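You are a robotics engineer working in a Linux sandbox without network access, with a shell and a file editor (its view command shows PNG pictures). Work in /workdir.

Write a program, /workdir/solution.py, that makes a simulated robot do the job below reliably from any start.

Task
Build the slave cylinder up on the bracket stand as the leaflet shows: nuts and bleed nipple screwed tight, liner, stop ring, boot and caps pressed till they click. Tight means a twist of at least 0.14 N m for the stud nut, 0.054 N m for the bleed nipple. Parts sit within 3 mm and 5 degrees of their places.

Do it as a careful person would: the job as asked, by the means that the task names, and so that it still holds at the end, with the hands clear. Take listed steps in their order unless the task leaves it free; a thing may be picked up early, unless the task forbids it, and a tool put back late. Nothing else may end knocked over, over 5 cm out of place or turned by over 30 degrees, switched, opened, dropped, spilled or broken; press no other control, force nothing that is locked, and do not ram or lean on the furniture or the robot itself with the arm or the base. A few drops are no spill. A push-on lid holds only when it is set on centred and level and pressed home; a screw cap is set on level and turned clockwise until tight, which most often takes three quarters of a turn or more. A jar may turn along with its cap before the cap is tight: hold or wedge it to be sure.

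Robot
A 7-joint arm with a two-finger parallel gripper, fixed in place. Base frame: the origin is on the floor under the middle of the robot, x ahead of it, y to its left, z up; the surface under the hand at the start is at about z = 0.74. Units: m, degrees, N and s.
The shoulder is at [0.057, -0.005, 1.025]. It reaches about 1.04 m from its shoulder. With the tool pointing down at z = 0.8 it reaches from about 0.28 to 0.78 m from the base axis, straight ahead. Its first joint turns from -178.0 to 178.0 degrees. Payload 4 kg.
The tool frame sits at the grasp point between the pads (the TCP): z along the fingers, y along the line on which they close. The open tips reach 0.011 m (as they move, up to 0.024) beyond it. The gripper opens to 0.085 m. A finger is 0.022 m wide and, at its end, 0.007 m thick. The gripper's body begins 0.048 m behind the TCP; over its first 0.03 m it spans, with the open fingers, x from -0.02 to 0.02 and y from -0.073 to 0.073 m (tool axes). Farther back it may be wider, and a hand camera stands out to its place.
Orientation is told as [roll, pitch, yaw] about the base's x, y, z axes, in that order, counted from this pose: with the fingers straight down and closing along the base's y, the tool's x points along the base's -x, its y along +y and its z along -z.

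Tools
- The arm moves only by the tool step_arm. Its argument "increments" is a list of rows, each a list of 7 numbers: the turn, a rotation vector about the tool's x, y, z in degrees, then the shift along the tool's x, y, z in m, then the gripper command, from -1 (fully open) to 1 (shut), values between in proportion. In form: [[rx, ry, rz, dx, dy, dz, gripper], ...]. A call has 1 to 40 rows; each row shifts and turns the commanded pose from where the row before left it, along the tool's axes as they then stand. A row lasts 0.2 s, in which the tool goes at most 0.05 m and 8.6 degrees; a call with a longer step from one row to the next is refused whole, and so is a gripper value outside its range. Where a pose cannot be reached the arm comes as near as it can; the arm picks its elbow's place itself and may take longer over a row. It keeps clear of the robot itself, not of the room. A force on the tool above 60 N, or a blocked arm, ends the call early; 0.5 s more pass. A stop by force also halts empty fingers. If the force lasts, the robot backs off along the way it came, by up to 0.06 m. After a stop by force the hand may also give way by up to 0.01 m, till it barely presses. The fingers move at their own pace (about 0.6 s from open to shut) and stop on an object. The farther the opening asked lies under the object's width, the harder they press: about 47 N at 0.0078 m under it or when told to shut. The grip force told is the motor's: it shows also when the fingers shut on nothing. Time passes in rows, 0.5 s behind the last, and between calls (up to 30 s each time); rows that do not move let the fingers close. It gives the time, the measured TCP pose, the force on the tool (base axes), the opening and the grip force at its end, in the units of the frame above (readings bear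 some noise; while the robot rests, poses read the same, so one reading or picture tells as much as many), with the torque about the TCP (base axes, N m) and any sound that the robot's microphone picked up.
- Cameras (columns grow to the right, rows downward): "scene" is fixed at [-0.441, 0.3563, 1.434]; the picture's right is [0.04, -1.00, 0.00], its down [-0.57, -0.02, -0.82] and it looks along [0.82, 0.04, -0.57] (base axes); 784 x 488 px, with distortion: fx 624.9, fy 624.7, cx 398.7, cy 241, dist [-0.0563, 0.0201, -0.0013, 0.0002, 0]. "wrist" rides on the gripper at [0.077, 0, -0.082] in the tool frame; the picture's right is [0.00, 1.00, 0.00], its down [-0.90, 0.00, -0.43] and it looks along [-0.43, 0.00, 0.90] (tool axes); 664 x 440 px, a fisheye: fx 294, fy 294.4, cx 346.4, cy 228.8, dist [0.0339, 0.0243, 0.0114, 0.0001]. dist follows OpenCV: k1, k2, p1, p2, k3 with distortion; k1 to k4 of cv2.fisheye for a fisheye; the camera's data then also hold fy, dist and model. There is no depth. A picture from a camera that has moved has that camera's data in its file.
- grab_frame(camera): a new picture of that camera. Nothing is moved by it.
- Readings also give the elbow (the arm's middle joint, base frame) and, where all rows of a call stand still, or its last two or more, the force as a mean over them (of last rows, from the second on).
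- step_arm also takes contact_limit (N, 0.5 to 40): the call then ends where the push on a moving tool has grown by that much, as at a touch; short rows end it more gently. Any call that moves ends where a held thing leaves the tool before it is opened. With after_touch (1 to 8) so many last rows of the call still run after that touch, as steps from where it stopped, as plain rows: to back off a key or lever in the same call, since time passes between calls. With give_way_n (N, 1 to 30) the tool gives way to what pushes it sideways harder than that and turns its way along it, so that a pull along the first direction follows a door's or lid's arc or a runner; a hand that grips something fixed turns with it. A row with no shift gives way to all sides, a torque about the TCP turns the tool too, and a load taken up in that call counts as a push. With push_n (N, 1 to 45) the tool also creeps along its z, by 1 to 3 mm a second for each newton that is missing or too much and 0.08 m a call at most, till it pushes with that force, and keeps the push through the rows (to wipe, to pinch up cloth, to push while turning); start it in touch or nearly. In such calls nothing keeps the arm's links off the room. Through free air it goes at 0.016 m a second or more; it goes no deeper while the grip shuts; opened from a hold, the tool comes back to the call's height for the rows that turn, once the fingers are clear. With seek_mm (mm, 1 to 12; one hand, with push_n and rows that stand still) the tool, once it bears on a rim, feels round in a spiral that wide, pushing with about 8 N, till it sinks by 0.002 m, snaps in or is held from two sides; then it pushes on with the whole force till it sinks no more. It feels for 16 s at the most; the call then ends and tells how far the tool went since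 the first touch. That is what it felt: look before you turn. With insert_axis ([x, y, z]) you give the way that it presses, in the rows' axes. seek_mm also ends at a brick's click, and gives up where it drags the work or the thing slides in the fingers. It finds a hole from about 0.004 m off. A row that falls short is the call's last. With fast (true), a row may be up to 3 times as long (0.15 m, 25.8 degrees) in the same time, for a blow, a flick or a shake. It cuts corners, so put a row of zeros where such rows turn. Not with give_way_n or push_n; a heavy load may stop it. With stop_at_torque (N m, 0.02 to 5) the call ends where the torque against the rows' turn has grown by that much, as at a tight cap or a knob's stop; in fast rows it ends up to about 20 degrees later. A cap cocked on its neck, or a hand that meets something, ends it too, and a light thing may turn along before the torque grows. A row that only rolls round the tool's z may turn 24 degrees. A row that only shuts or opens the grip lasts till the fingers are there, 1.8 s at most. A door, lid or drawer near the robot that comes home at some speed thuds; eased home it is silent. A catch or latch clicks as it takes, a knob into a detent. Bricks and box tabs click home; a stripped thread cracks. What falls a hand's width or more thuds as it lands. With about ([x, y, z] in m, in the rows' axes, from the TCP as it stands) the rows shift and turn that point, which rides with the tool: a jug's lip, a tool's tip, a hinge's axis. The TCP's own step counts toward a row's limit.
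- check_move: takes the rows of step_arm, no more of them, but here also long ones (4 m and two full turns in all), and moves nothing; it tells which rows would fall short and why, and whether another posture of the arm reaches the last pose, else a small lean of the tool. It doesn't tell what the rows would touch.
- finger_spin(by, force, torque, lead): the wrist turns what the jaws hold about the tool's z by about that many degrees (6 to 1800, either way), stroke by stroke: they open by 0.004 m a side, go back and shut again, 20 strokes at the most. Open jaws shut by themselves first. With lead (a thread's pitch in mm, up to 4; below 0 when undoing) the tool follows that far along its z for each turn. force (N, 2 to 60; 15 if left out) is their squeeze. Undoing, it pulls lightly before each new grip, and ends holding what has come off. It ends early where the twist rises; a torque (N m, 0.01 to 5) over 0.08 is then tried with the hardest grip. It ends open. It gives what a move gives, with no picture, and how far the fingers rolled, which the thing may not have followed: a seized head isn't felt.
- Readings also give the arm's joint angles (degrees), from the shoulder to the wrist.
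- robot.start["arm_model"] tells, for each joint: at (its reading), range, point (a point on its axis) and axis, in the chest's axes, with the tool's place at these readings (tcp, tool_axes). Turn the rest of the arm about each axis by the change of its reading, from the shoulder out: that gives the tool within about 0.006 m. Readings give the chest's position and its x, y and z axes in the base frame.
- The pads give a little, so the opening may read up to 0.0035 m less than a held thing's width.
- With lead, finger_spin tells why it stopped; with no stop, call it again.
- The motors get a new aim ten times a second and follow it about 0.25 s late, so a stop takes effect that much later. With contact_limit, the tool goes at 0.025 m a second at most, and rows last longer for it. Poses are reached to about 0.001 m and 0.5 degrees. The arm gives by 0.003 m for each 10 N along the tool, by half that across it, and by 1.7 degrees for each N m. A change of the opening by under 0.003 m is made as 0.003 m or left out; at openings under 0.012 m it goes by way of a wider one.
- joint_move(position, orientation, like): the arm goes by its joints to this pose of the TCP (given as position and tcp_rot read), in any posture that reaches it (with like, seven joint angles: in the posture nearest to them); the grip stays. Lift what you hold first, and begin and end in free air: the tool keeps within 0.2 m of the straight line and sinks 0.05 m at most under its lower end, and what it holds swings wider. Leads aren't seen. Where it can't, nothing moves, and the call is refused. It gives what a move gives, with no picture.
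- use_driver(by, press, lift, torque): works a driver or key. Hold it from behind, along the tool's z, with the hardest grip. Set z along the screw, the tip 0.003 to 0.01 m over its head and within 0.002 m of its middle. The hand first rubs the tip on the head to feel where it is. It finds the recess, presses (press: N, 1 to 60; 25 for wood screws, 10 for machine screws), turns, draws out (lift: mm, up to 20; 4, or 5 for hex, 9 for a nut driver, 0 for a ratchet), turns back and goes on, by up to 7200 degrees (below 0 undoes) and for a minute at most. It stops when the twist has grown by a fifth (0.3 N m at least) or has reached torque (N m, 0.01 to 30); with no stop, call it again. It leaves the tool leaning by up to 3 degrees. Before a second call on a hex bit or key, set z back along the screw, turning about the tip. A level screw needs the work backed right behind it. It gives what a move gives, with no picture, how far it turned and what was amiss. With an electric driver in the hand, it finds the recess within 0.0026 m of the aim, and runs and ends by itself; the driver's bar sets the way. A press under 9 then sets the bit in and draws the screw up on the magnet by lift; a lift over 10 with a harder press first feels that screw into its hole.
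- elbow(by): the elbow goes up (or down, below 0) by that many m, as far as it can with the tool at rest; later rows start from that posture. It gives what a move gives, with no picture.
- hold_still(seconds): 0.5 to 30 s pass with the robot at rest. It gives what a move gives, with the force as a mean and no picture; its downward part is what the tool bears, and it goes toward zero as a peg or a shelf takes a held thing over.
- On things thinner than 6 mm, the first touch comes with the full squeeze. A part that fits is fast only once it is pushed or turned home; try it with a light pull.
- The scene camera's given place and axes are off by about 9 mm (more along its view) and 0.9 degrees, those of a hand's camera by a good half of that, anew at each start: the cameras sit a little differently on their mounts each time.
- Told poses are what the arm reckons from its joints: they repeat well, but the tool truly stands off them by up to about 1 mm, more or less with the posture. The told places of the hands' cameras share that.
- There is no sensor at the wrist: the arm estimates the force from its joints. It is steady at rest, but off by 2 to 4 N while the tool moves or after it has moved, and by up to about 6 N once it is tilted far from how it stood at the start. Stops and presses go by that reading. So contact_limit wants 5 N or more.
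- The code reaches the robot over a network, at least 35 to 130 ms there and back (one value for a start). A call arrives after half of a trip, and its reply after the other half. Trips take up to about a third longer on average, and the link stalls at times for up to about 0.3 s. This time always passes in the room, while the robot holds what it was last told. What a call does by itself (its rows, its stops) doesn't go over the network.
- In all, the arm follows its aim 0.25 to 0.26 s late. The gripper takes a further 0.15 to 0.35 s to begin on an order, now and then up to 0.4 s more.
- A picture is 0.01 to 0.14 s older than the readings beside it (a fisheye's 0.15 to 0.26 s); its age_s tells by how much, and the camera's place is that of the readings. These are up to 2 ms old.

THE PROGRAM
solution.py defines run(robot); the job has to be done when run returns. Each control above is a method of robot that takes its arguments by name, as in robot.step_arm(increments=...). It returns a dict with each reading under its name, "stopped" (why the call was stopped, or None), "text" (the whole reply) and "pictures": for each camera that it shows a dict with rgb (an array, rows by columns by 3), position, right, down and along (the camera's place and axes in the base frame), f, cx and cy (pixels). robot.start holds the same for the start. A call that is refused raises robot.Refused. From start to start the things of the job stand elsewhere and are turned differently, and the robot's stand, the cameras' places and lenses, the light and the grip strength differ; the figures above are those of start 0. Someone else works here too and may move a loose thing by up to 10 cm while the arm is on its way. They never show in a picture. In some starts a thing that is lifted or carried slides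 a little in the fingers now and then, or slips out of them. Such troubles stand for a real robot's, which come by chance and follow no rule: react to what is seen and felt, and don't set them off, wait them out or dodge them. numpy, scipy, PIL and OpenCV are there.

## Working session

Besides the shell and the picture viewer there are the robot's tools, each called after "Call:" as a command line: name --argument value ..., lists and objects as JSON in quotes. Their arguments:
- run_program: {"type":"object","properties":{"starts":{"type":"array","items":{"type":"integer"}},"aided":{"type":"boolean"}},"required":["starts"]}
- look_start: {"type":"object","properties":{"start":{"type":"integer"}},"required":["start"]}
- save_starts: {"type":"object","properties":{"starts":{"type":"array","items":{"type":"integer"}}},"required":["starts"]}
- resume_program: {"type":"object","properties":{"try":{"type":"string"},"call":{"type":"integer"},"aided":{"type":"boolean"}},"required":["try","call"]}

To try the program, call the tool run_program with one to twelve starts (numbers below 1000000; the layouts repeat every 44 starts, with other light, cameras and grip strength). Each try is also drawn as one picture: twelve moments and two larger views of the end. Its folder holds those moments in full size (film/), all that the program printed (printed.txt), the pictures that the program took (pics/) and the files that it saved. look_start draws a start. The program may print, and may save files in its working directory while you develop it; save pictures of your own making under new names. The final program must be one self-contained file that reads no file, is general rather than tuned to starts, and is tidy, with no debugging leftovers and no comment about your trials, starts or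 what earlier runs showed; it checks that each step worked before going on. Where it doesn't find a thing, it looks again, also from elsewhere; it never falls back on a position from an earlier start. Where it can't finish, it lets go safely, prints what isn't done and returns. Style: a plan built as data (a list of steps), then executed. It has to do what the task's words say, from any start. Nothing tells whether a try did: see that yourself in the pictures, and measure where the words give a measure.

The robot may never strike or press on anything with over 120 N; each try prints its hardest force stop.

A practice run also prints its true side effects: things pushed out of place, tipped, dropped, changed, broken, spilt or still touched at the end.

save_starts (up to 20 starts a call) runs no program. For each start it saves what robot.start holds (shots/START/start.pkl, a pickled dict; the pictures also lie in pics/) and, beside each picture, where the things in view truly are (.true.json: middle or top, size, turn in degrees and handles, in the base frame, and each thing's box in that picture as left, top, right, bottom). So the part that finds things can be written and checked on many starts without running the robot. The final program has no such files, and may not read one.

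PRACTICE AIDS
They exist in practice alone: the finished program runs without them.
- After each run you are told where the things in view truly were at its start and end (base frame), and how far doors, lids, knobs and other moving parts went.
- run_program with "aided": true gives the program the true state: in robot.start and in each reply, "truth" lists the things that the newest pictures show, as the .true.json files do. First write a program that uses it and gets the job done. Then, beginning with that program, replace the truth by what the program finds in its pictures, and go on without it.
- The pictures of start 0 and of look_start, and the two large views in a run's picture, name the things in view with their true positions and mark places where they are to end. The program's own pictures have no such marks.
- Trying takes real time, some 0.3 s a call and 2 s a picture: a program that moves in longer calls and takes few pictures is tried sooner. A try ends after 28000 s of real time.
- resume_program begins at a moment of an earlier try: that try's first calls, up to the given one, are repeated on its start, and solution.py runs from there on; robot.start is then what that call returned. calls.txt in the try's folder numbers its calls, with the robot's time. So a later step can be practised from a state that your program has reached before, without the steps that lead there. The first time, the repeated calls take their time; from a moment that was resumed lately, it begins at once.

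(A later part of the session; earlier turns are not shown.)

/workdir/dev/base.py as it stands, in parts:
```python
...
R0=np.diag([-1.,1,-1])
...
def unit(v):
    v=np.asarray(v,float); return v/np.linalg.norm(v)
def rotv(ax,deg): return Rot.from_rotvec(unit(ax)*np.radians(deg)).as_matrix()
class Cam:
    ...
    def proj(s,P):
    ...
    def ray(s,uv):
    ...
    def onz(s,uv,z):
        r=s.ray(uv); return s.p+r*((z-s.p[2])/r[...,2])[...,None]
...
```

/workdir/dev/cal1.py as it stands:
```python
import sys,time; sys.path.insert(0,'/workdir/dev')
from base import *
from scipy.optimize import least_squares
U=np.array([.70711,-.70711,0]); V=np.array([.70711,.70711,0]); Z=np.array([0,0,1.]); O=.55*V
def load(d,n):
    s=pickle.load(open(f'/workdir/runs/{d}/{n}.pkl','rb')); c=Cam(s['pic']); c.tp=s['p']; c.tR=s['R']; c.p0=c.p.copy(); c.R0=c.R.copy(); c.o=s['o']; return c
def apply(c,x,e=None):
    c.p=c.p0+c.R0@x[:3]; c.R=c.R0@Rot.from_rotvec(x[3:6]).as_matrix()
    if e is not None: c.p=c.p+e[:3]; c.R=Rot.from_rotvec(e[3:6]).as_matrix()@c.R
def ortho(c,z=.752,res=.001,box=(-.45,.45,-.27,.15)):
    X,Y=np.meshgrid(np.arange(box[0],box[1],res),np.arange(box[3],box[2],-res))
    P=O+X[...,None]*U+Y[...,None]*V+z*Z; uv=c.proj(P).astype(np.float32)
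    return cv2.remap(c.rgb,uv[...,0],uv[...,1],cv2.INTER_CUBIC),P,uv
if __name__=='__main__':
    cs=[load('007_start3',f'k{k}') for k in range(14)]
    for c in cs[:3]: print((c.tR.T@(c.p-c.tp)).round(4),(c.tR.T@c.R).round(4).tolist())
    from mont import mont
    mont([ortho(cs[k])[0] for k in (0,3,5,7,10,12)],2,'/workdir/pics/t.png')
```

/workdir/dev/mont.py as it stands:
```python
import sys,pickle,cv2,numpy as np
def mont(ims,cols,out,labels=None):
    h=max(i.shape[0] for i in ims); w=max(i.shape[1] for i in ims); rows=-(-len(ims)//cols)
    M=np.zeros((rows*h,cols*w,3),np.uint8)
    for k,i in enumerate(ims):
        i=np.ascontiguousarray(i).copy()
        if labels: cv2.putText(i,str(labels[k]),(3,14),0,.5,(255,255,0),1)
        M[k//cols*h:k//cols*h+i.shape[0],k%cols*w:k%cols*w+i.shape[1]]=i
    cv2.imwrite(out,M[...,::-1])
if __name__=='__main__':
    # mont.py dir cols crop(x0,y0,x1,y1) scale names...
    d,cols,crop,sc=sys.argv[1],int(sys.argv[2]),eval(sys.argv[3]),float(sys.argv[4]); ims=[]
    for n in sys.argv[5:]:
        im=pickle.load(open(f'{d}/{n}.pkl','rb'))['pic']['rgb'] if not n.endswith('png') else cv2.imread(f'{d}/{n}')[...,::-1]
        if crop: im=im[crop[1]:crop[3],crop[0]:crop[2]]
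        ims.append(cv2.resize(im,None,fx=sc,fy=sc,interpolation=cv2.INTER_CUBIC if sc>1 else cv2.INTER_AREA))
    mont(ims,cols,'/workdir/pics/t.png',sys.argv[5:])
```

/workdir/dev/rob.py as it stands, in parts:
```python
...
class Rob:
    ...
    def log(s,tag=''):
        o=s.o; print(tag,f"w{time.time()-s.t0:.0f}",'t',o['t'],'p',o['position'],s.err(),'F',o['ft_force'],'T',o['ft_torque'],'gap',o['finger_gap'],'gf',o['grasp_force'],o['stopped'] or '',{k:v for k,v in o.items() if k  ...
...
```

View /workdir/pics/t.png

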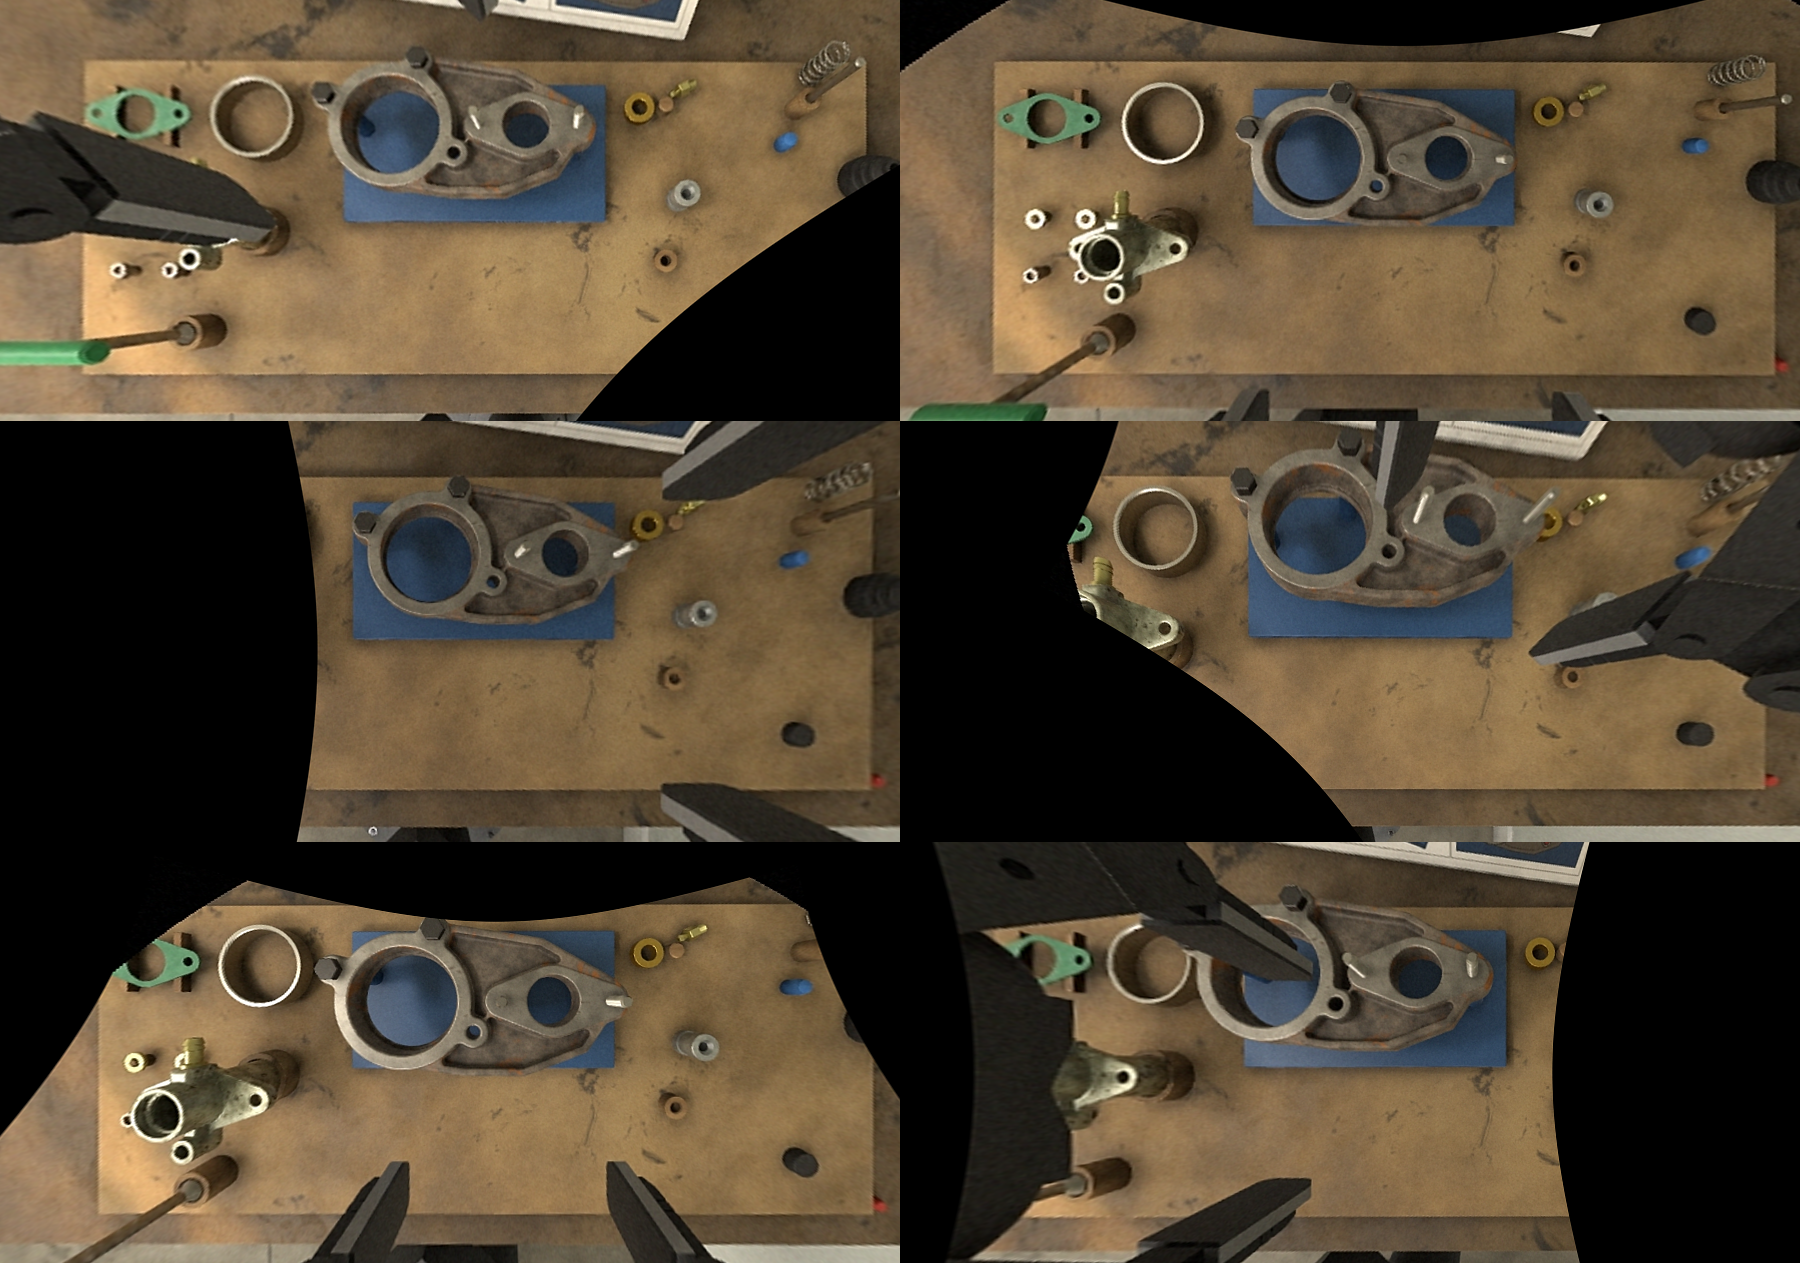

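```bash
cd /workdir; cat > dev/cal2.py <<'E'
from cal1 import *
cs=[load('007_start3',f'k{k}') for k in list(range(14))+[14,15,19,20,21,22,23,24,25,26]]
ims=np.array([c.rgb for c in cs]).astype(np.float32)
sd=ims.std(0).mean(2); mask=cv2.erode((sd>9).astype(np.uint8),np.ones((9,9)))
cv2.imwrite('/workdir/pics/t.png',np.hstack([mask*255,np.median(ims,0).mean(2)*2]))
x=np.zeros(6)
sift=cv2.SIFT_create(contrastThreshold=.01)
def feats(c):
    im,P,uv=ortho(c); m=cv2.remap(mask,uv[...,0],uv[...,1],cv2.INTER_NEAREST)
    g=cv2.cvtColor(im,cv2.COLOR_RGB2GRAY)
    kp=sift.detect(g,m)
    for k in kp: k.angle=0
    kp=list({(k.pt,k.size):k for k in kp}.values())
    kp,de=sift.compute(g,kp); pt=np.array([k.pt for k in kp],np.float32)
    px=cv2.remap(uv,pt[:,:1],pt[:,1:],cv2.INTER_LINEAR)[:,0]
    return pt,px,de
t=time.time(); F=[feats(c) for c in cs]; print([len(f[0]) for f in F],time.time()-t)
M=[]
bf=cv2.BFMatcher()
for i in range(len(cs)):
    for j in range(i):
        for a,b in bf.knnMatch(F[i][2],F[j][2],k=2):
            if a.distance<.7*b.distance and np.linalg.norm(F[i][0][a.queryIdx]-F[j][0][a.trainIdx])<25:
                M.append((i,j,*F[i][1][a.queryIdx],*F[j][1][a.trainIdx]))
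M=np.array(M); print(len(M)); I=M[:,0].astype(int); J=M[:,1].astype(int)
ra=cs[0].ray(M[:,2:4])@cs[0].R; rb=cs[0].ray(M[:,4:6])@cs[0].R
P0=np.array([c.p0 for c in cs]); RR=np.array([c.R0 for c in cs])
def res(x,sel=slice(None),per=False):
    p=P0+RR@x[:3]; R=RR@Rot.from_rotvec(x[3:6]).as_matrix()
    if per: p=p+x[7:].reshape(-1,3)
    def hit(I,r):
        d=np.einsum('nij,nj->ni',R[I],r); return p[I]+d*((x[6]-p[I][:,2])/d[:,2])[:,None]
    e=((hit(I[sel],ra[sel])-hit(J[sel],rb[sel]))[:,:2]*1000).ravel()
    return np.r_[e,x[7:]*1000/.3] if per else e
for name,sel in [('all',I>=0),('high',(I<7)),('low',(J>=7)&(I<14)),('vert',I<14),('3+3',np.isin(I,[1,3,5,8,10,12])&np.isin(J,[1,3,5,8,10,12]))]:
    x=np.r_[np.zeros(6),.752]
    for fs in(3,1,.5):
        x=least_squares(lambda x:np.r_[res(x,sel),(x[6]-.752)*(0 if name=='all' else 1e5)],x,loss='cauchy',f_scale=fs,x_scale=.001).x
    e=np.hypot(*res(x,sel).reshape(-1,2).T); print(name,sel.sum(),(x*1000).round(2),np.percentile(e,[25,50,75]).round(2),'tool',(cs[0].tR.T@cs[0].R0@x[:3]*1000).round(2))
    if name=='all': xa=x
x=np.r_[xa,np.zeros(3*len(cs))]
x=least_squares(lambda x:res(x,per=True),x,loss='cauchy',f_scale=.5,x_scale=.001).x
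print((x[:7]*1000).round(2)); print((x[7:].reshape(-1,3)*1000).round(2).tolist())
np.save('/workdir/dev/x3.npy',xa[:6])
E
cd dev; time python3 cal2.py
```

```text
[3157, 2472, 2644, 3357, 2747, 2039, 2809, 1986, 1477, 1857, 2339, 1966, 1529, 2100, 2409, 1378, 1455, 1199, 2077, 1425, 1183, 2403, 1128, 1414] 3.2948129177093506
21339
all 21339 [-2.50e+00 -2.40e-01 -8.32e+00 -1.14e+00 -2.69e+00 -2.32e+00  7.53e+02] [0.88 2.76 8.75] tool [ 3.79 -2.51 -7.41]
high 2855 [-1.70000e-01  3.18100e+01  1.11110e+02 -3.82900e+01 -5.46950e+02
  1.72946e+03  9.94480e+02] [0.39 0.74 1.05] tool [-7.655e+01  2.000e-02  8.659e+01]
low 1612 [-1.50000e-01  6.48700e+01  4.27900e+01  1.62800e+02 -5.81920e+02
  1.94413e+03  9.71140e+02] [0.33 0.54 0.89] tool [-76.98  -0.    10.68]
vert 9653 [-2.5560e+01  3.2300e+00 -4.2700e+00 -7.0000e-01  1.2415e+02 -2.6871e+02
  7.5200e+02] [0.89 2.24 7.69] tool [ -1.12 -25.56  -5.23]
3+3 1343 [-2.95e+00 -7.90e-01 -4.44e+00 -1.20e-01 -5.40e-01 -5.59e+00  7.52e+02] [0.77 1.75 6.82] tool [ 2.62 -2.95 -3.66]
[ 8.0000e-02  3.4070e+01  1.0728e+02 -2.0987e+02 -4.8904e+02  7.3499e+02
  8.9975e+02]
[[-0.16, 0.04, -100.66], [1.12, -0.13, -100.05], [0.48, 0.46, -100.6], [-0.43, 0.45, -99.71], [-1.02, -0.03, -100.1], [-0.02, 0.38, -99.31], [-0.03, -0.3, -100.1], [0.23, -0.46, -0.05], [-0.42, -0.03, -0.61], [0.06, 0.8, 0.46], [0.07, -0.0, 0.63], [0.07, -0.21, -0.41], [-0.13, 0.63, -0.03], [0.04, 0.18, 0.09], [-77.74, -35.22, 16.08], [-76.62, -35.75, 14.74], [-0.29, -113.32, 13.81], [0.06, -112.31, 15.45], [-0.65, -112.83, 15.02], [1.05, -114.07, 14.77], [-77.56, -34.2, 15.9], [-77.78, -36.14, 14.76], [-77.88, -35.14, 15.33], [-77.38, -35.08, 13.97]][ WARN:0@0.640] global loadsave.cpp:1063 imwrite_ Unsupported depth image for selected encoder is fallbacked to CV_8U.

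real	0m53.741s
user	1m34.651s
sys	0m0.503s
```

```bash
cd /workdir; cat > dev/cal2.py <<'E'
from cal1 import *
cs=[load('007_start3',f'k{k}') for k in list(range(14))+[14,15,19,20,21,22,23,24,25,26]]
ims=np.array([c.rgb for c in cs]).astype(np.float32)
sd=ims.std(0).mean(2); mask=cv2.erode((sd>9).astype(np.uint8),np.ones((9,9)))
BOX=(-.36,.40,-.215,.085)
def prep(c):
    im,P,uv=ortho(c,box=BOX); m=cv2.remap(mask,uv[...,0],uv[...,1],cv2.INTER_NEAREST)>0
    f=cv2.GaussianBlur(im.astype(np.float32),(0,0),1)+4; r,g,b=f.transpose(2,0,1)
    wood=(r>g*1.03)&(g>b*1.08)&(r<g*1.6)
    l=np.log(f.sum(2)); hp=l-cv2.GaussianBlur(l,(0,0),6)
    return hp,(m&wood),uv
def match(A,B,S,H=14):
    out=[]; ok=cv2.erode((A[1]&B[1]).astype(np.uint8),np.ones((2*H+1,2*H+1)))
    en=cv2.cornerMinEigenVal(A[0],2*H-3)*ok; en[:H+S]=0; en[-H-S:]=0; en[:,:H+S]=0; en[:,-H-S:]=0
    for _ in range(40):
        y,x=np.unravel_index(en.argmax(),en.shape)
        if en[y,x]<=0: break
        en[max(0,y-H):y+H,max(0,x-H):x+H]=0
        s=cv2.matchTemplate(B[0][y-H-S:y+H+S+1,x-H-S:x+H+S+1],A[0][y-H:y+H+1,x-H:x+H+1],cv2.TM_CCOEFF_NORMED)
        j,i=np.unravel_index(s.argmax(),s.shape)
        if s[j,i]<.7 or min(i,j)==0 or max(i,j)==2*S: continue
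        pk=lambda a,b,c:.5*(a-c)/(a-2*b+c)
        q=(x+i-S+pk(*s[j,i-1:i+2]),y+j-S+pk(*s[j-1:j+2,i]))
        out.append((*A[2][y,x],*cv2.getRectSubPix(np.ascontiguousarray(B[2][...,0]),(1,1),q)[0],*cv2.getRectSubPix(np.ascontiguousarray(B[2][...,1]),(1,1),q)[0]))
    return out
x=np.r_[np.zeros(6),.752]
P0=np.array([c.p0 for c in cs]); RR=np.array([c.R0 for c in cs])
def res(x,sel=slice(None),per=False):
    p=P0+RR@x[:3]; R=RR@Rot.from_rotvec(x[3:6]).as_matrix()
    if per: p=p+x[7:].reshape(-1,3)
    i,j=I[sel],J[sel]
    d=np.einsum('nij,nj->ni',R[i],ra[sel]); X=p[i]+d*((x[6]-p[i][:,2])/d[:,2])[:,None]
    w=X-p[j]; w/=np.linalg.norm(w,axis=1)[:,None]
    e=((w-np.einsum('nij,nj->ni',R[j],rb[sel]))*300).ravel()
    return np.r_[e,x[7:]*1000/.3] if per else e
for S in(20,5):
    for c in cs: apply(c,x)
    t=time.time();F=[prep(c) for c in cs]
    M=np.array([(i,j,*m) for i in range(len(cs)) for j in range(i) for m in match(F[i],F[j],S)]); print(len(M),time.time()-t)
    I=M[:,0].astype(int); J=M[:,1].astype(int)
    ra=cs[0].ray(M[:,2:4])@cs[0].R; rb=cs[0].ray(M[:,4:6])@cs[0].R
    for name,sel in [('high',(I<7)),('low',(J>=7)&(I<14)),('vert',I<14),('3+3',np.isin(I,[1,3,5,8,10,12])&np.isin(J,[1,3,5,8,10,12])),('3',np.isin(I,[1,3,5])&np.isin(J,[1,3,5])),('all',I>=0)]:
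        x=np.r_[np.zeros(6),.752]
        for fs in(3,1,.3):
            x=least_squares(lambda x:np.r_[res(x,sel),(x[6]-.752)*(0 if name=='all' else 1e5)],x,loss='cauchy',f_scale=fs,x_scale=.001).x
        e=np.linalg.norm(res(x,sel).reshape(-1,3),axis=1); print(name,sel.sum(),(x*1000).round(2).tolist(),np.percentile(e,[25,50,75]).round(2),'tool',(cs[0].tR.T@cs[0].R0@x[:3]*1000).round(2))
xa=x
x=np.r_[xa,np.zeros(3*len(cs))]
x=least_squares(lambda x:res(x,per=True),x,loss='cauchy',f_scale=.3,x_scale=.001).x
e=np.linalg.norm(res(x,per=True)[:3*len(I)].reshape(-1,3),axis=1);print(np.percentile(e,[25,50,75]).round(2))
print((x[:7]*1000).round(2).tolist()); print((x[7:].reshape(-1,3)*1000).round(2).tolist())
np.save('/workdir/dev/x3.npy',xa[:6])
E
cd dev; time python3 cal2.py
```

```text
5527 2.774850845336914
high 568 [24.56, -14.01, 82.22, 5.61, -194.23, 395.25, 752.0] [1.12 1.89 2.99] tool [-22.71  24.65  80.22]
low 458 [13.45, -1.3, 18.89, 5.33, -96.9, 194.49, 752.0] [0.4  1.04 3.85] tool [-6.94 13.48 17.6 ]
vert 2235 [7.64, 0.03, -2.55, 3.48, -57.48, 111.55, 752.0] [0.7  1.8  4.08] tool [ 1.09  7.63 -2.32]
3+3 372 [4.07, -0.55, -1.92, 2.67, -38.04, 71.03, 752.0] [0.53 1.23 2.74] tool [ 1.33  4.07 -1.5 ]
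3 70 [6.67, -26.62, 129.74, 11.58, -77.49, 150.29, 752.0] [0.6  1.24 2.06] tool [-31.83   6.82 128.55]
all 5527 [-2.28, 0.04, -7.13, 1.36, -3.62, -0.85, 753.16] [0.89 2.36 6.  ] tool [ 3.03 -2.29 -6.45]
3116 3.869328022003174
high 365 [0.78, -12.41, 40.98, -0.34, -19.15, 30.26, 752.0] [0.63 0.97 1.61] tool [-6.44  0.82 42.33]
low 287 [11.53, -1.77, 18.38, 4.29, -85.02, 169.99, 752.0] [0.3  0.55 1.68] tool [-6.3  11.56 17.34]
vert 1277 [1.44, -0.41, -4.77, 1.81, -23.52, 40.44, 752.0] [0.47 0.9  1.91] tool [ 2.43  1.43 -4.13]
3+3 253 [6.26, -0.19, -3.27, 2.97, -49.71, 95.54, 752.0] [0.43 0.93 1.73] tool [ 1.59  6.25 -2.88]
3 57 [25.73, -13.37, 85.12, 7.38, -208.91, 430.25, 752.0] [0.24 0.76 1.53] tool [-24.54  25.83  82.56]
all 3116 [-2.23, -0.13, -7.31, 0.72, -3.69, -1.14, 753.0] [0.59 1.1  2.08] tool [ 3.26 -2.24 -6.54]
[0.39 0.87 1.94]
[-2.1, 0.39, -7.43, 1.6, -3.81, -3.9, 753.27]
[[-0.36, -0.01, -0.06], [0.27, 0.24, 0.79], [-0.23, -0.01, -0.02], [0.55, -0.12, 1.33], [0.07, -0.22, -0.07], [0.95, -0.86, -1.0], [1.54, -0.05, -2.96], [0.12, -0.35, -0.67], [-0.24, 0.11, 0.06], [-0.06, 0.03, 0.16], [-0.02, -0.25, -0.03], [-0.12, 0.07, 0.1], [0.25, -0.47, 0.1], [-0.01, 0.02, -0.01], [1.34, 2.25, 0.72], [1.13, 0.42, 2.86], [-0.05, -0.63, -0.34], [-0.07, 0.0, 0.57], [0.05, 1.86, 0.01], [-0.03, 0.42, 1.56], [-0.96, 0.59, -0.56], [0.03, 0.8, 1.39], [0.01, 0.51, 0.74], [0.06, -0.03, -0.08]]
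real	0m10.511s
user	0m15.187s
sys	0m0.275s
```

```bash
cd /workdir/dev; cat >> cal2.py <<'E'
x=xa
for c in cs: apply(c,x)
from mont import mont
L=[]
for i,j in[(3,2),(10,9),(10,3),(12,8)]:
    a=prep(cs[i]); b=prep(cs[j])
    im=np.clip(128+900*np.dstack([a[0],b[0],b[0]]),0,255).astype(np.uint8)
    for m in match(a,b,5):
        P=cs[i].onz(np.array(m[:2]),.752)-O; Q=cs[j].onz(np.array(m[2:]),.752)-O
        p=np.array([(P@U-BOX[0])*1000,(BOX[3]-P@V)*1000]); q=np.array([(Q@U-BOX[0])*1000,(BOX[3]-Q@V)*1000])
        cv2.circle(im,tuple(p.astype(int).tolist()),2,(255,255,0),-1); cv2.line(im,tuple(p.astype(int).tolist()),tuple((p+(q-p)*10).astype(int).tolist()),(0,0,255),2)
    L.append(im)
mont(L,2,'/workdir/pics/t.png')
E
python3 cal2.py >/dev/null; grep -h age_s ../runs/007_start3/pics/*wrist.json | sed 's/.*age_s//' | tr '\n' ' '
```

```text
": 0.227} ": 0.246} ": 0.255} ": 0.231} ": 0.24} ": 0.259} ": 0.234} ": 0.243} ": 0.231} ": 0.24} ": 0.249} ": 0.258} ": 0.244} ": 0.253} ": 0.228} ": 0.239} ": 0.243} ": 0.233} ": 0.246} ": 0.236} ": 0.234} ": 0.228} ": 0.243} ": 0.247} ": 0.235} ": 0.239} ": 0.243} ": 0.253} ": 0.25} ": 0.226} ": 0.239} ": 0.236} ": 0.229} ": 0.252} ": 0.231} ": 0.242} ": 0.235} ": 0.228} ": 0.232} ": 0.258} ": 0.251} ": 0.232} 
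```

View /workdir/pics/t.png

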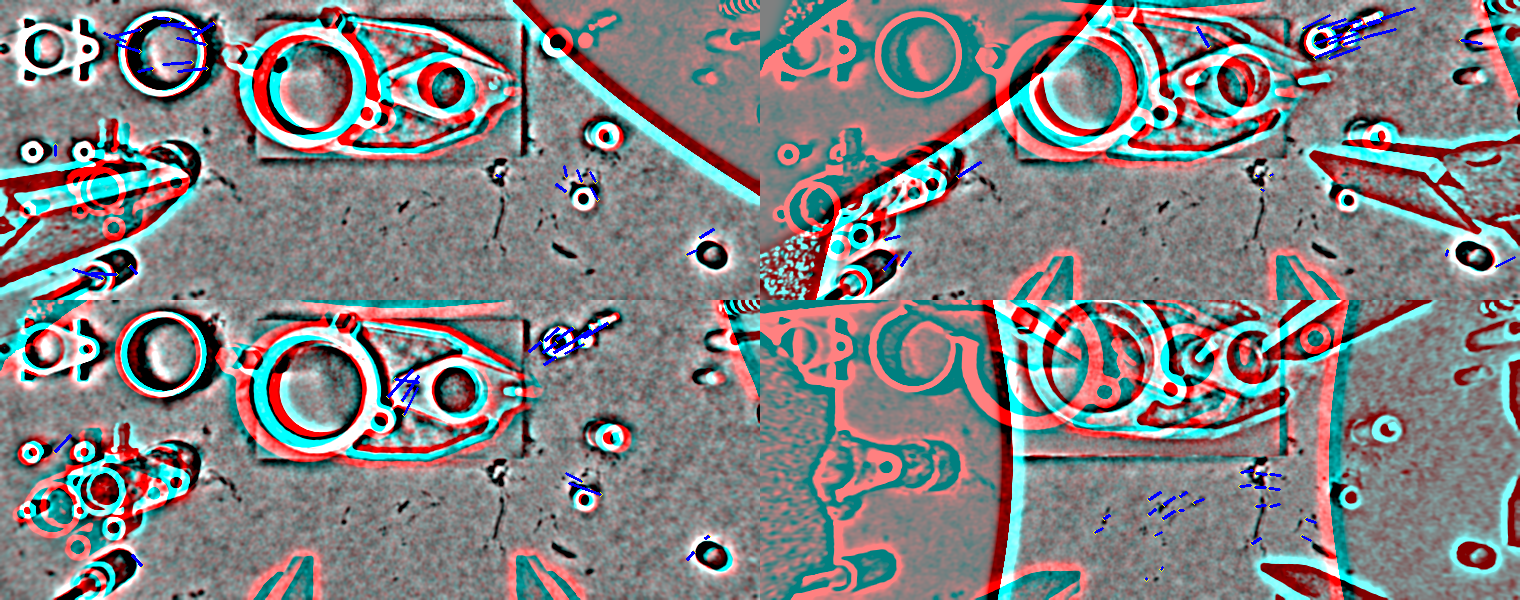

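```bash
cd /workdir/dev; cat > edge.py <<'E'
from cal1 import *
np.set_printoptions(suppress=True,linewidth=200)
def circ(c,r,n=48,a0=0,a1=360):
    a=np.radians(np.linspace(a0,a1,n,endpoint=False)); return np.c_[c[0]+r*np.cos(a),c[1]+r*np.sin(a),np.full(n,c[2])],np.c_[-np.sin(a),np.cos(a),0*a]
def line(a,b,n=30):
    a=np.array(a,float);b=np.array(b,float); t=(np.arange(n)+.5)/n; return a+t[:,None]*(b-a),np.tile(unit(b-a),(n,1))
def search(c,P,T,S,mask=None,img=None):
    uv=c.proj(P); t=c.proj(P+T*1e-4)-uv; t/=np.linalg.norm(t,axis=1)[:,None]+1e-12; n=np.c_[t[:,1],-t[:,0]]
    s=np.arange(-S-1,S+1.01,.5)
    img=c.rgb.astype(np.float32) if img is None else img
    pr=0
    for o in(-1,0,1):
        q=(uv[:,None]+n[:,None]*s[None,:,None]+t[:,None]*o).astype(np.float32); pr=pr+cv2.remap(img,q[...,0],q[...,1],cv2.INTER_CUBIC,borderMode=cv2.BORDER_REPLICATE)/3
    g=np.linalg.norm(pr[:,2:]-pr[:,:-2],axis=2); s=s[1:-1]
    k=(g*np.exp(-.5*(s/S)**2))[:,1:-1].argmax(1)+1; i=np.arange(len(k))
    a,b,d=g[i,k-1],g[i,k],g[i,k+1]; off=s[k]+.25*(a-d)/np.minimum(a-2*b+d,-1e-6)
    ok=(b>=a)&(b>=d)&(b>5)&(uv[:,0]>3)&(uv[:,0]<660)&(uv[:,1]>3)&(uv[:,1]<436)&((P-c.p)@c.R[:,2]>0)
    if mask is not None: ok&=mask[np.clip(uv[:,1],0,439).astype(int),np.clip(uv[:,0],0,663).astype(int)]>0
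    return uv+n*off[:,None],n,ok
def fit(cs,model,par,free,mask,Ss=(5,3,2,2),per=False,prior=None):
    """par: dict in mm / deg"""
    par=dict(par)
    if per:
        for k in range(len(cs)):
            for a in'xyz': par.setdefault(f'e{k}{a}',0.)
        free=free+[f'e{k}{a}' for k in range(len(cs)) for a in'xyz']
    def setc(p):
        x=np.r_[p['hx'],p['hy'],p['hz'],p['ha'],p['hb'],p['hc']]/1000
        for k,c in enumerate(cs): apply(c,x,np.r_[[p.get(f'e{k}{a}',0)/1000 for a in'xyz'],0,0,0])
    def world(p,c):
        R=rotv(Z,p['yaw']); o=np.array([p['x'],p['y'],p['z']])/1000
        L=model(p,R.T@(c.p-o)*1000); return np.vstack([l[0] for l in L])/1000@R.T+o,np.vstack([l[1] for l in L])@R.T
    for S in Ss:
        setc(par); ms=[search(c,*world(par,c),S,mask) for c in cs]
        def res(v):
            p=dict(par,**dict(zip(free,v))); setc(p)
            r=[((c.proj(world(p,c)[0])-m[0])*m[1]).sum(1)[m[2]] for c,m in zip(cs,ms)]
            return np.concatenate(r),np.array([p[f]/.3*3 for f in free if f[0]=='e' and f[1].isdigit()]+[0.])
        v=np.array([par[f] for f in free],float); r,q=res(v)
        J=np.array([(np.concatenate(res(v+.01*e))-np.r_[r,q])/.01 for e in np.eye(len(v))]).T; d=0*v; r0=np.r_[r,q]
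        for _ in range(15):
            e=r0+J@d; w=1/(1+(e/(S/6))**2); w[len(r):]=1
            d=-np.linalg.solve(J.T@(J*w[:,None])+1e-4*np.eye(len(v)),J.T@(w*r0))
        par.update(zip(free,v+d))
    setc(par); e=res(v+d)[0]; print('n',len(e),'res',np.percentile(abs(e),[50,75,90]).round(2))
    return par,world
def draw(c,P,box=None,sc=3):
    uv=c.proj(P)
    if box is None: box=np.r_[np.clip(uv.min(0)-10,0,[663,439]),np.clip(uv.max(0)+10,1,[664,440])].astype(int)
    im=cv2.resize(np.ascontiguousarray(c.rgb[box[1]:box[3],box[0]:box[2]]),None,fx=sc,fy=sc,interpolation=cv2.INTER_CUBIC)
    for q in (uv-box[:2]+.5)*sc-.5:
        if np.isfinite(q).all() and abs(q).max()<1e4: cv2.circle(im,tuple((q*16).astype(int).tolist()),16,(255,0,255),-1,cv2.LINE_AA,4)
    return im
def box(x0,x1,y0,y1,zt,zb,cp,n=30):
    return [line((x0,y0,z:=zb if cp[1]<y0 else zt),(x1,y0,z),n),line((x1,y0,z:=zb if cp[0]>x1 else zt),(x1,y1,z),n//2),line((x1,y1,z:=zb if cp[1]>y1 else zt),(x0,y1,z),n),line((x0,y1,z:=zb if cp[0]<x0 else zt),(x0,y0,z),n//2)]
def show(p,keys): print(' '.join(f'{k}={p[k]:.2f}' for k in keys))
E
cat > cal3.py <<'E'
from edge import *
from mont import mont
cs=[load('007_start3',f'k{k}') for k in list(range(14))+[14,15,19,20,21,22,23,24,25,26]]
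ims=np.array([c.rgb for c in cs]).astype(np.float32)
sd=ims.std(0).mean(2); mask=cv2.erode((sd>9).astype(np.uint8),np.ones((9,9))); np.save('mask.npy',mask)
par=dict(hx=-2.2,hy=0,hz=-7.3,ha=1,hb=-3.7,hc=-2,x=388.9,y=388.9,z=752,yaw=-45,bx0=-360,bx1=420,by0=-222,by1=88,sx0=-100,sx1=160,sy0=-70,sy1=62,sz=8,
  Lx=-30,Ly=0,Lz=70,Lr=40,Or=49,Sx=90,Sy=0,Sz=70,Sr=20)
x=np.r_[-2.2,0,-7.3,1,-3.7,-2]/1000
for c in cs: apply(c,x)
for n,a,b,pa,pb in []: pass
L=[]
for k in (3,10,14,15,19,22):
    im,P,uv=ortho(cs[k],z=.822,res=.0004,box=(-.12,.18,-.08,.08))
    for u in range(-100,180,20): cv2.line(im,(int((u+120)/.4),0),(int((u+120)/.4),8),(255,255,0)); cv2.putText(im,str(u),(int((u+120)/.4)-8,20),0,.35,(255,255,0))
    cv2.line(im,(0,200),(750,200),(255,255,0))
    L.append(im)
mont(L,2,'/workdir/pics/t.png')
E
python3 cal3.py
```

```text
(no output)
```

View /workdir/pics/t.png

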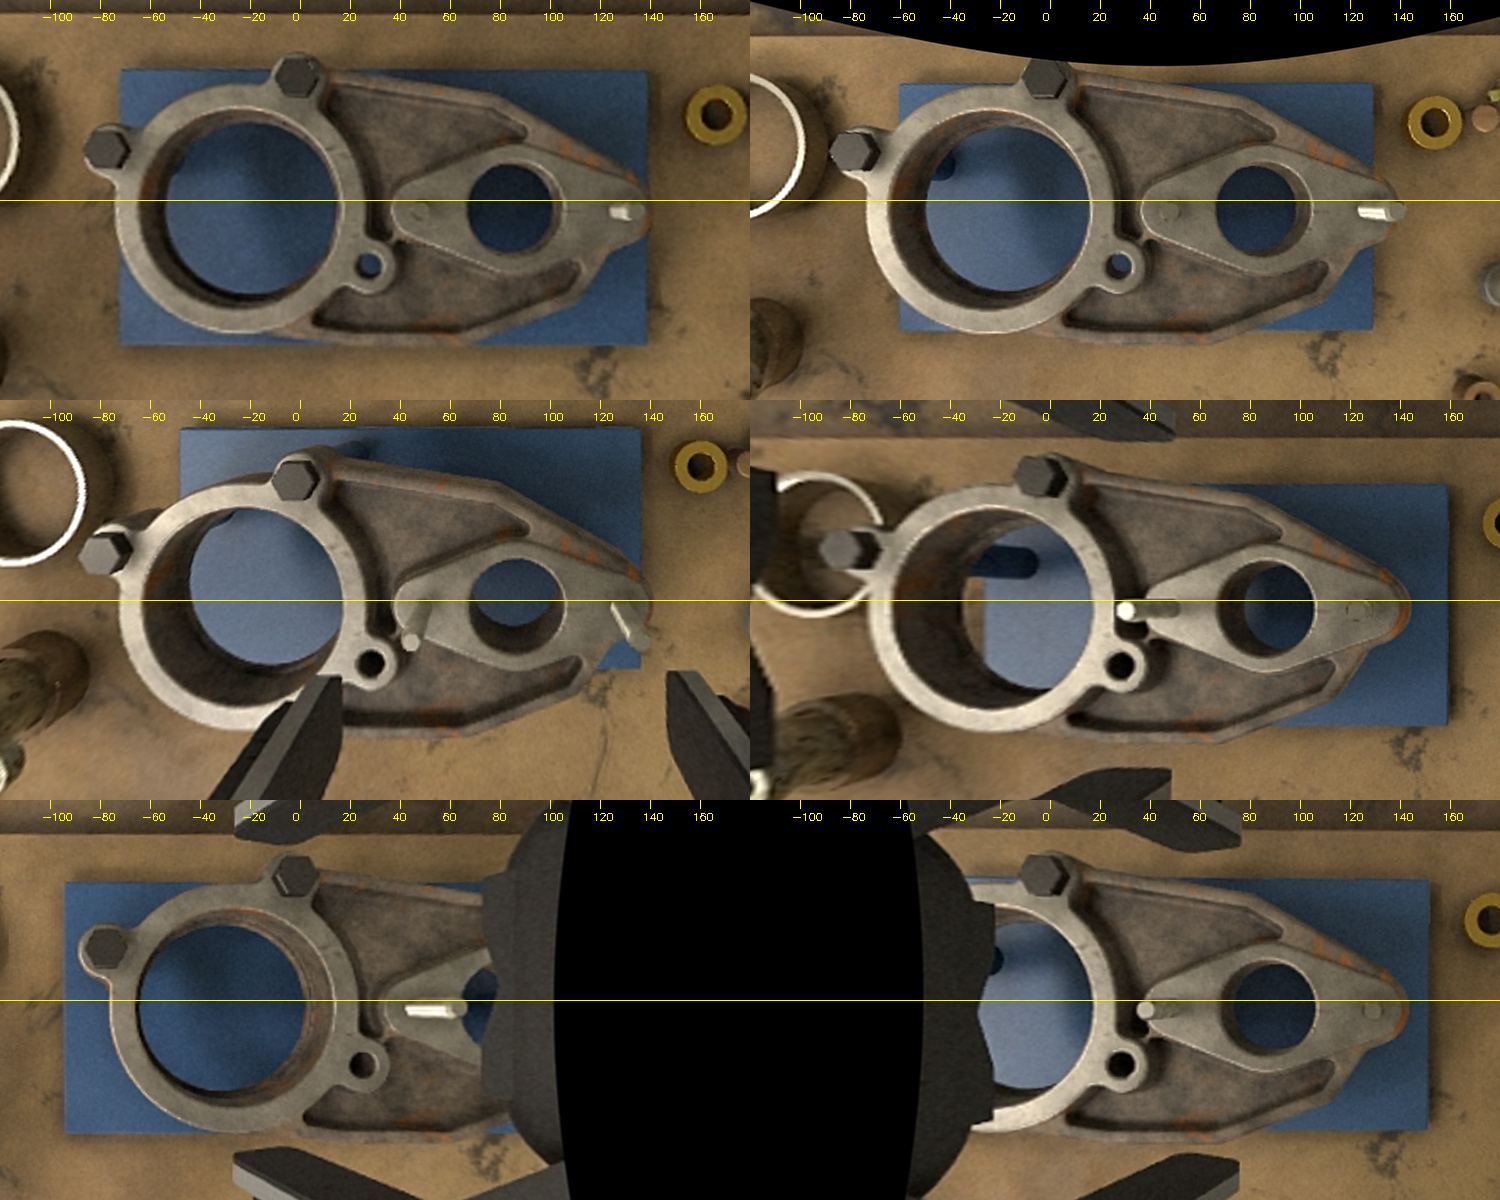

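```bash
cd /workdir/dev; cat > cal3.py <<'E'
from edge import *
from mont import mont
cs=[load('007_start3',f'k{k}') for k in list(range(14))+[14,15,19,20,21,22,23,24,25,26]]
mask=np.load('mask.npy')
par=dict(hx=-2.2,hy=0,hz=-7.3,ha=1,hb=-3.7,hc=-2,x=388.9,y=388.9,z=752,yaw=-45,bx0=-360,bx1=420,by0=-222,by1=88,sx0=-100,sx1=160,sy0=-70,sy1=66,sz=6,
  Lx=-25,Ly=-4,Lz=65,Lr=41,Or=51,Sx=87,Sy=-4,Sz=64,Sr=20)
def m1(p,cp):
    return box(p['bx0'],p['bx1'],p['by0'],p['by1'],0,0,cp,60)+box(p['sx0'],p['sx1'],p['sy0'],p['sy1'],p['sz'],0,cp)
H=['hx','hy','hz','ha','hb','hc']; f1=H+['z','yaw','bx0','bx1','by0','by1','sx0','sx1','sy0','sy1','sz']
par,w=fit(cs,m1,par,f1,mask); show(par,f1)
p2,w=fit(cs,m1,par,f1,mask,Ss=(2,2),per=True); show(p2,f1); print(np.array([[p2[f'e{k}{a}'] for a in'xyz'] for k in range(len(cs))]).round(1).tolist())
def m2(p,cp):
    return [circ((p['Lx'],p['Ly'],p['Lz']),p['Lr']),circ((p['Lx'],p['Ly'],p['Lz']),p['Or']),circ((p['Sx'],p['Sy'],p['Sz']),p['Sr'])]
f2=['Lx','Ly','Lz','Lr','Or','Sx','Sy','Sz','Sr']
p3,w=fit(cs[7:],m2,par,f2,mask); show(p3,f2)
pickle.dump(p3,open('p3.pkl','wb'))
mont([draw(cs[k],w(p3,cs[k])[0],sc=2) for k in (10,14,15,19,20,22)],3,'/workdir/pics/t.png')
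E
time python3 cal3.py
```

```text
n 3533 res [0.31 0.56 1.05]
hx=-2.40 hy=0.18 hz=-8.53 ha=0.04 hb=-3.11 hc=-2.17 z=752.70 yaw=-44.99 bx0=-370.47 bx1=428.75 by0=-225.17 by1=94.11 sx0=-99.47 sx1=159.25 sy0=-70.84 sy1=64.13 sz=10.62
n 3558 res [0.3  0.55 1.06]
hx=-2.39 hy=0.24 hz=-8.54 ha=0.11 hb=-3.18 hc=-2.03 z=752.75 yaw=-45.00 bx0=-370.42 bx1=428.72 by0=-225.15 by1=94.10 sx0=-99.50 sx1=159.27 sy0=-70.88 sy1=64.11 sz=10.60
[[-0.0, -0.0, -0.0], [0.0, 0.0, 0.0], [0.0, 0.0, 0.0], [0.0, -0.0, 0.0], [-0.0, -0.0, 0.0], [0.1, 0.0, 0.0], [0.0, 0.0, -0.0], [-0.0, -0.0, -0.0], [-0.0, -0.0, -0.0], [-0.0, -0.0, -0.0], [0.0, -0.0, 0.0], [0.0, 0.0, 0.0], [0.0, -0.0, 0.0], [0.0, 0.0, 0.0], [0.0, 0.0, -0.0], [-0.0, -0.0, -0.0], [-0.0, -0.0, -0.0], [-0.0, -0.0, 0.0], [0.0, -0.0, -0.0], [0.0, -0.0, -0.0], [-0.0, 0.0, 0.0], [-0.0, 0.0, -0.0], [-0.0, 0.0, -0.0], [-0.0, 0.0, -0.0]]
n 1781 res [0.43 0.71 1.14]
Lx=-25.20 Ly=-3.40 Lz=68.46 Lr=40.57 Or=50.25 Sx=85.70 Sy=-3.43 Sz=68.43 Sr=19.36
real	0m1.712s
user	0m2.468s
sys	0m0.052s
```

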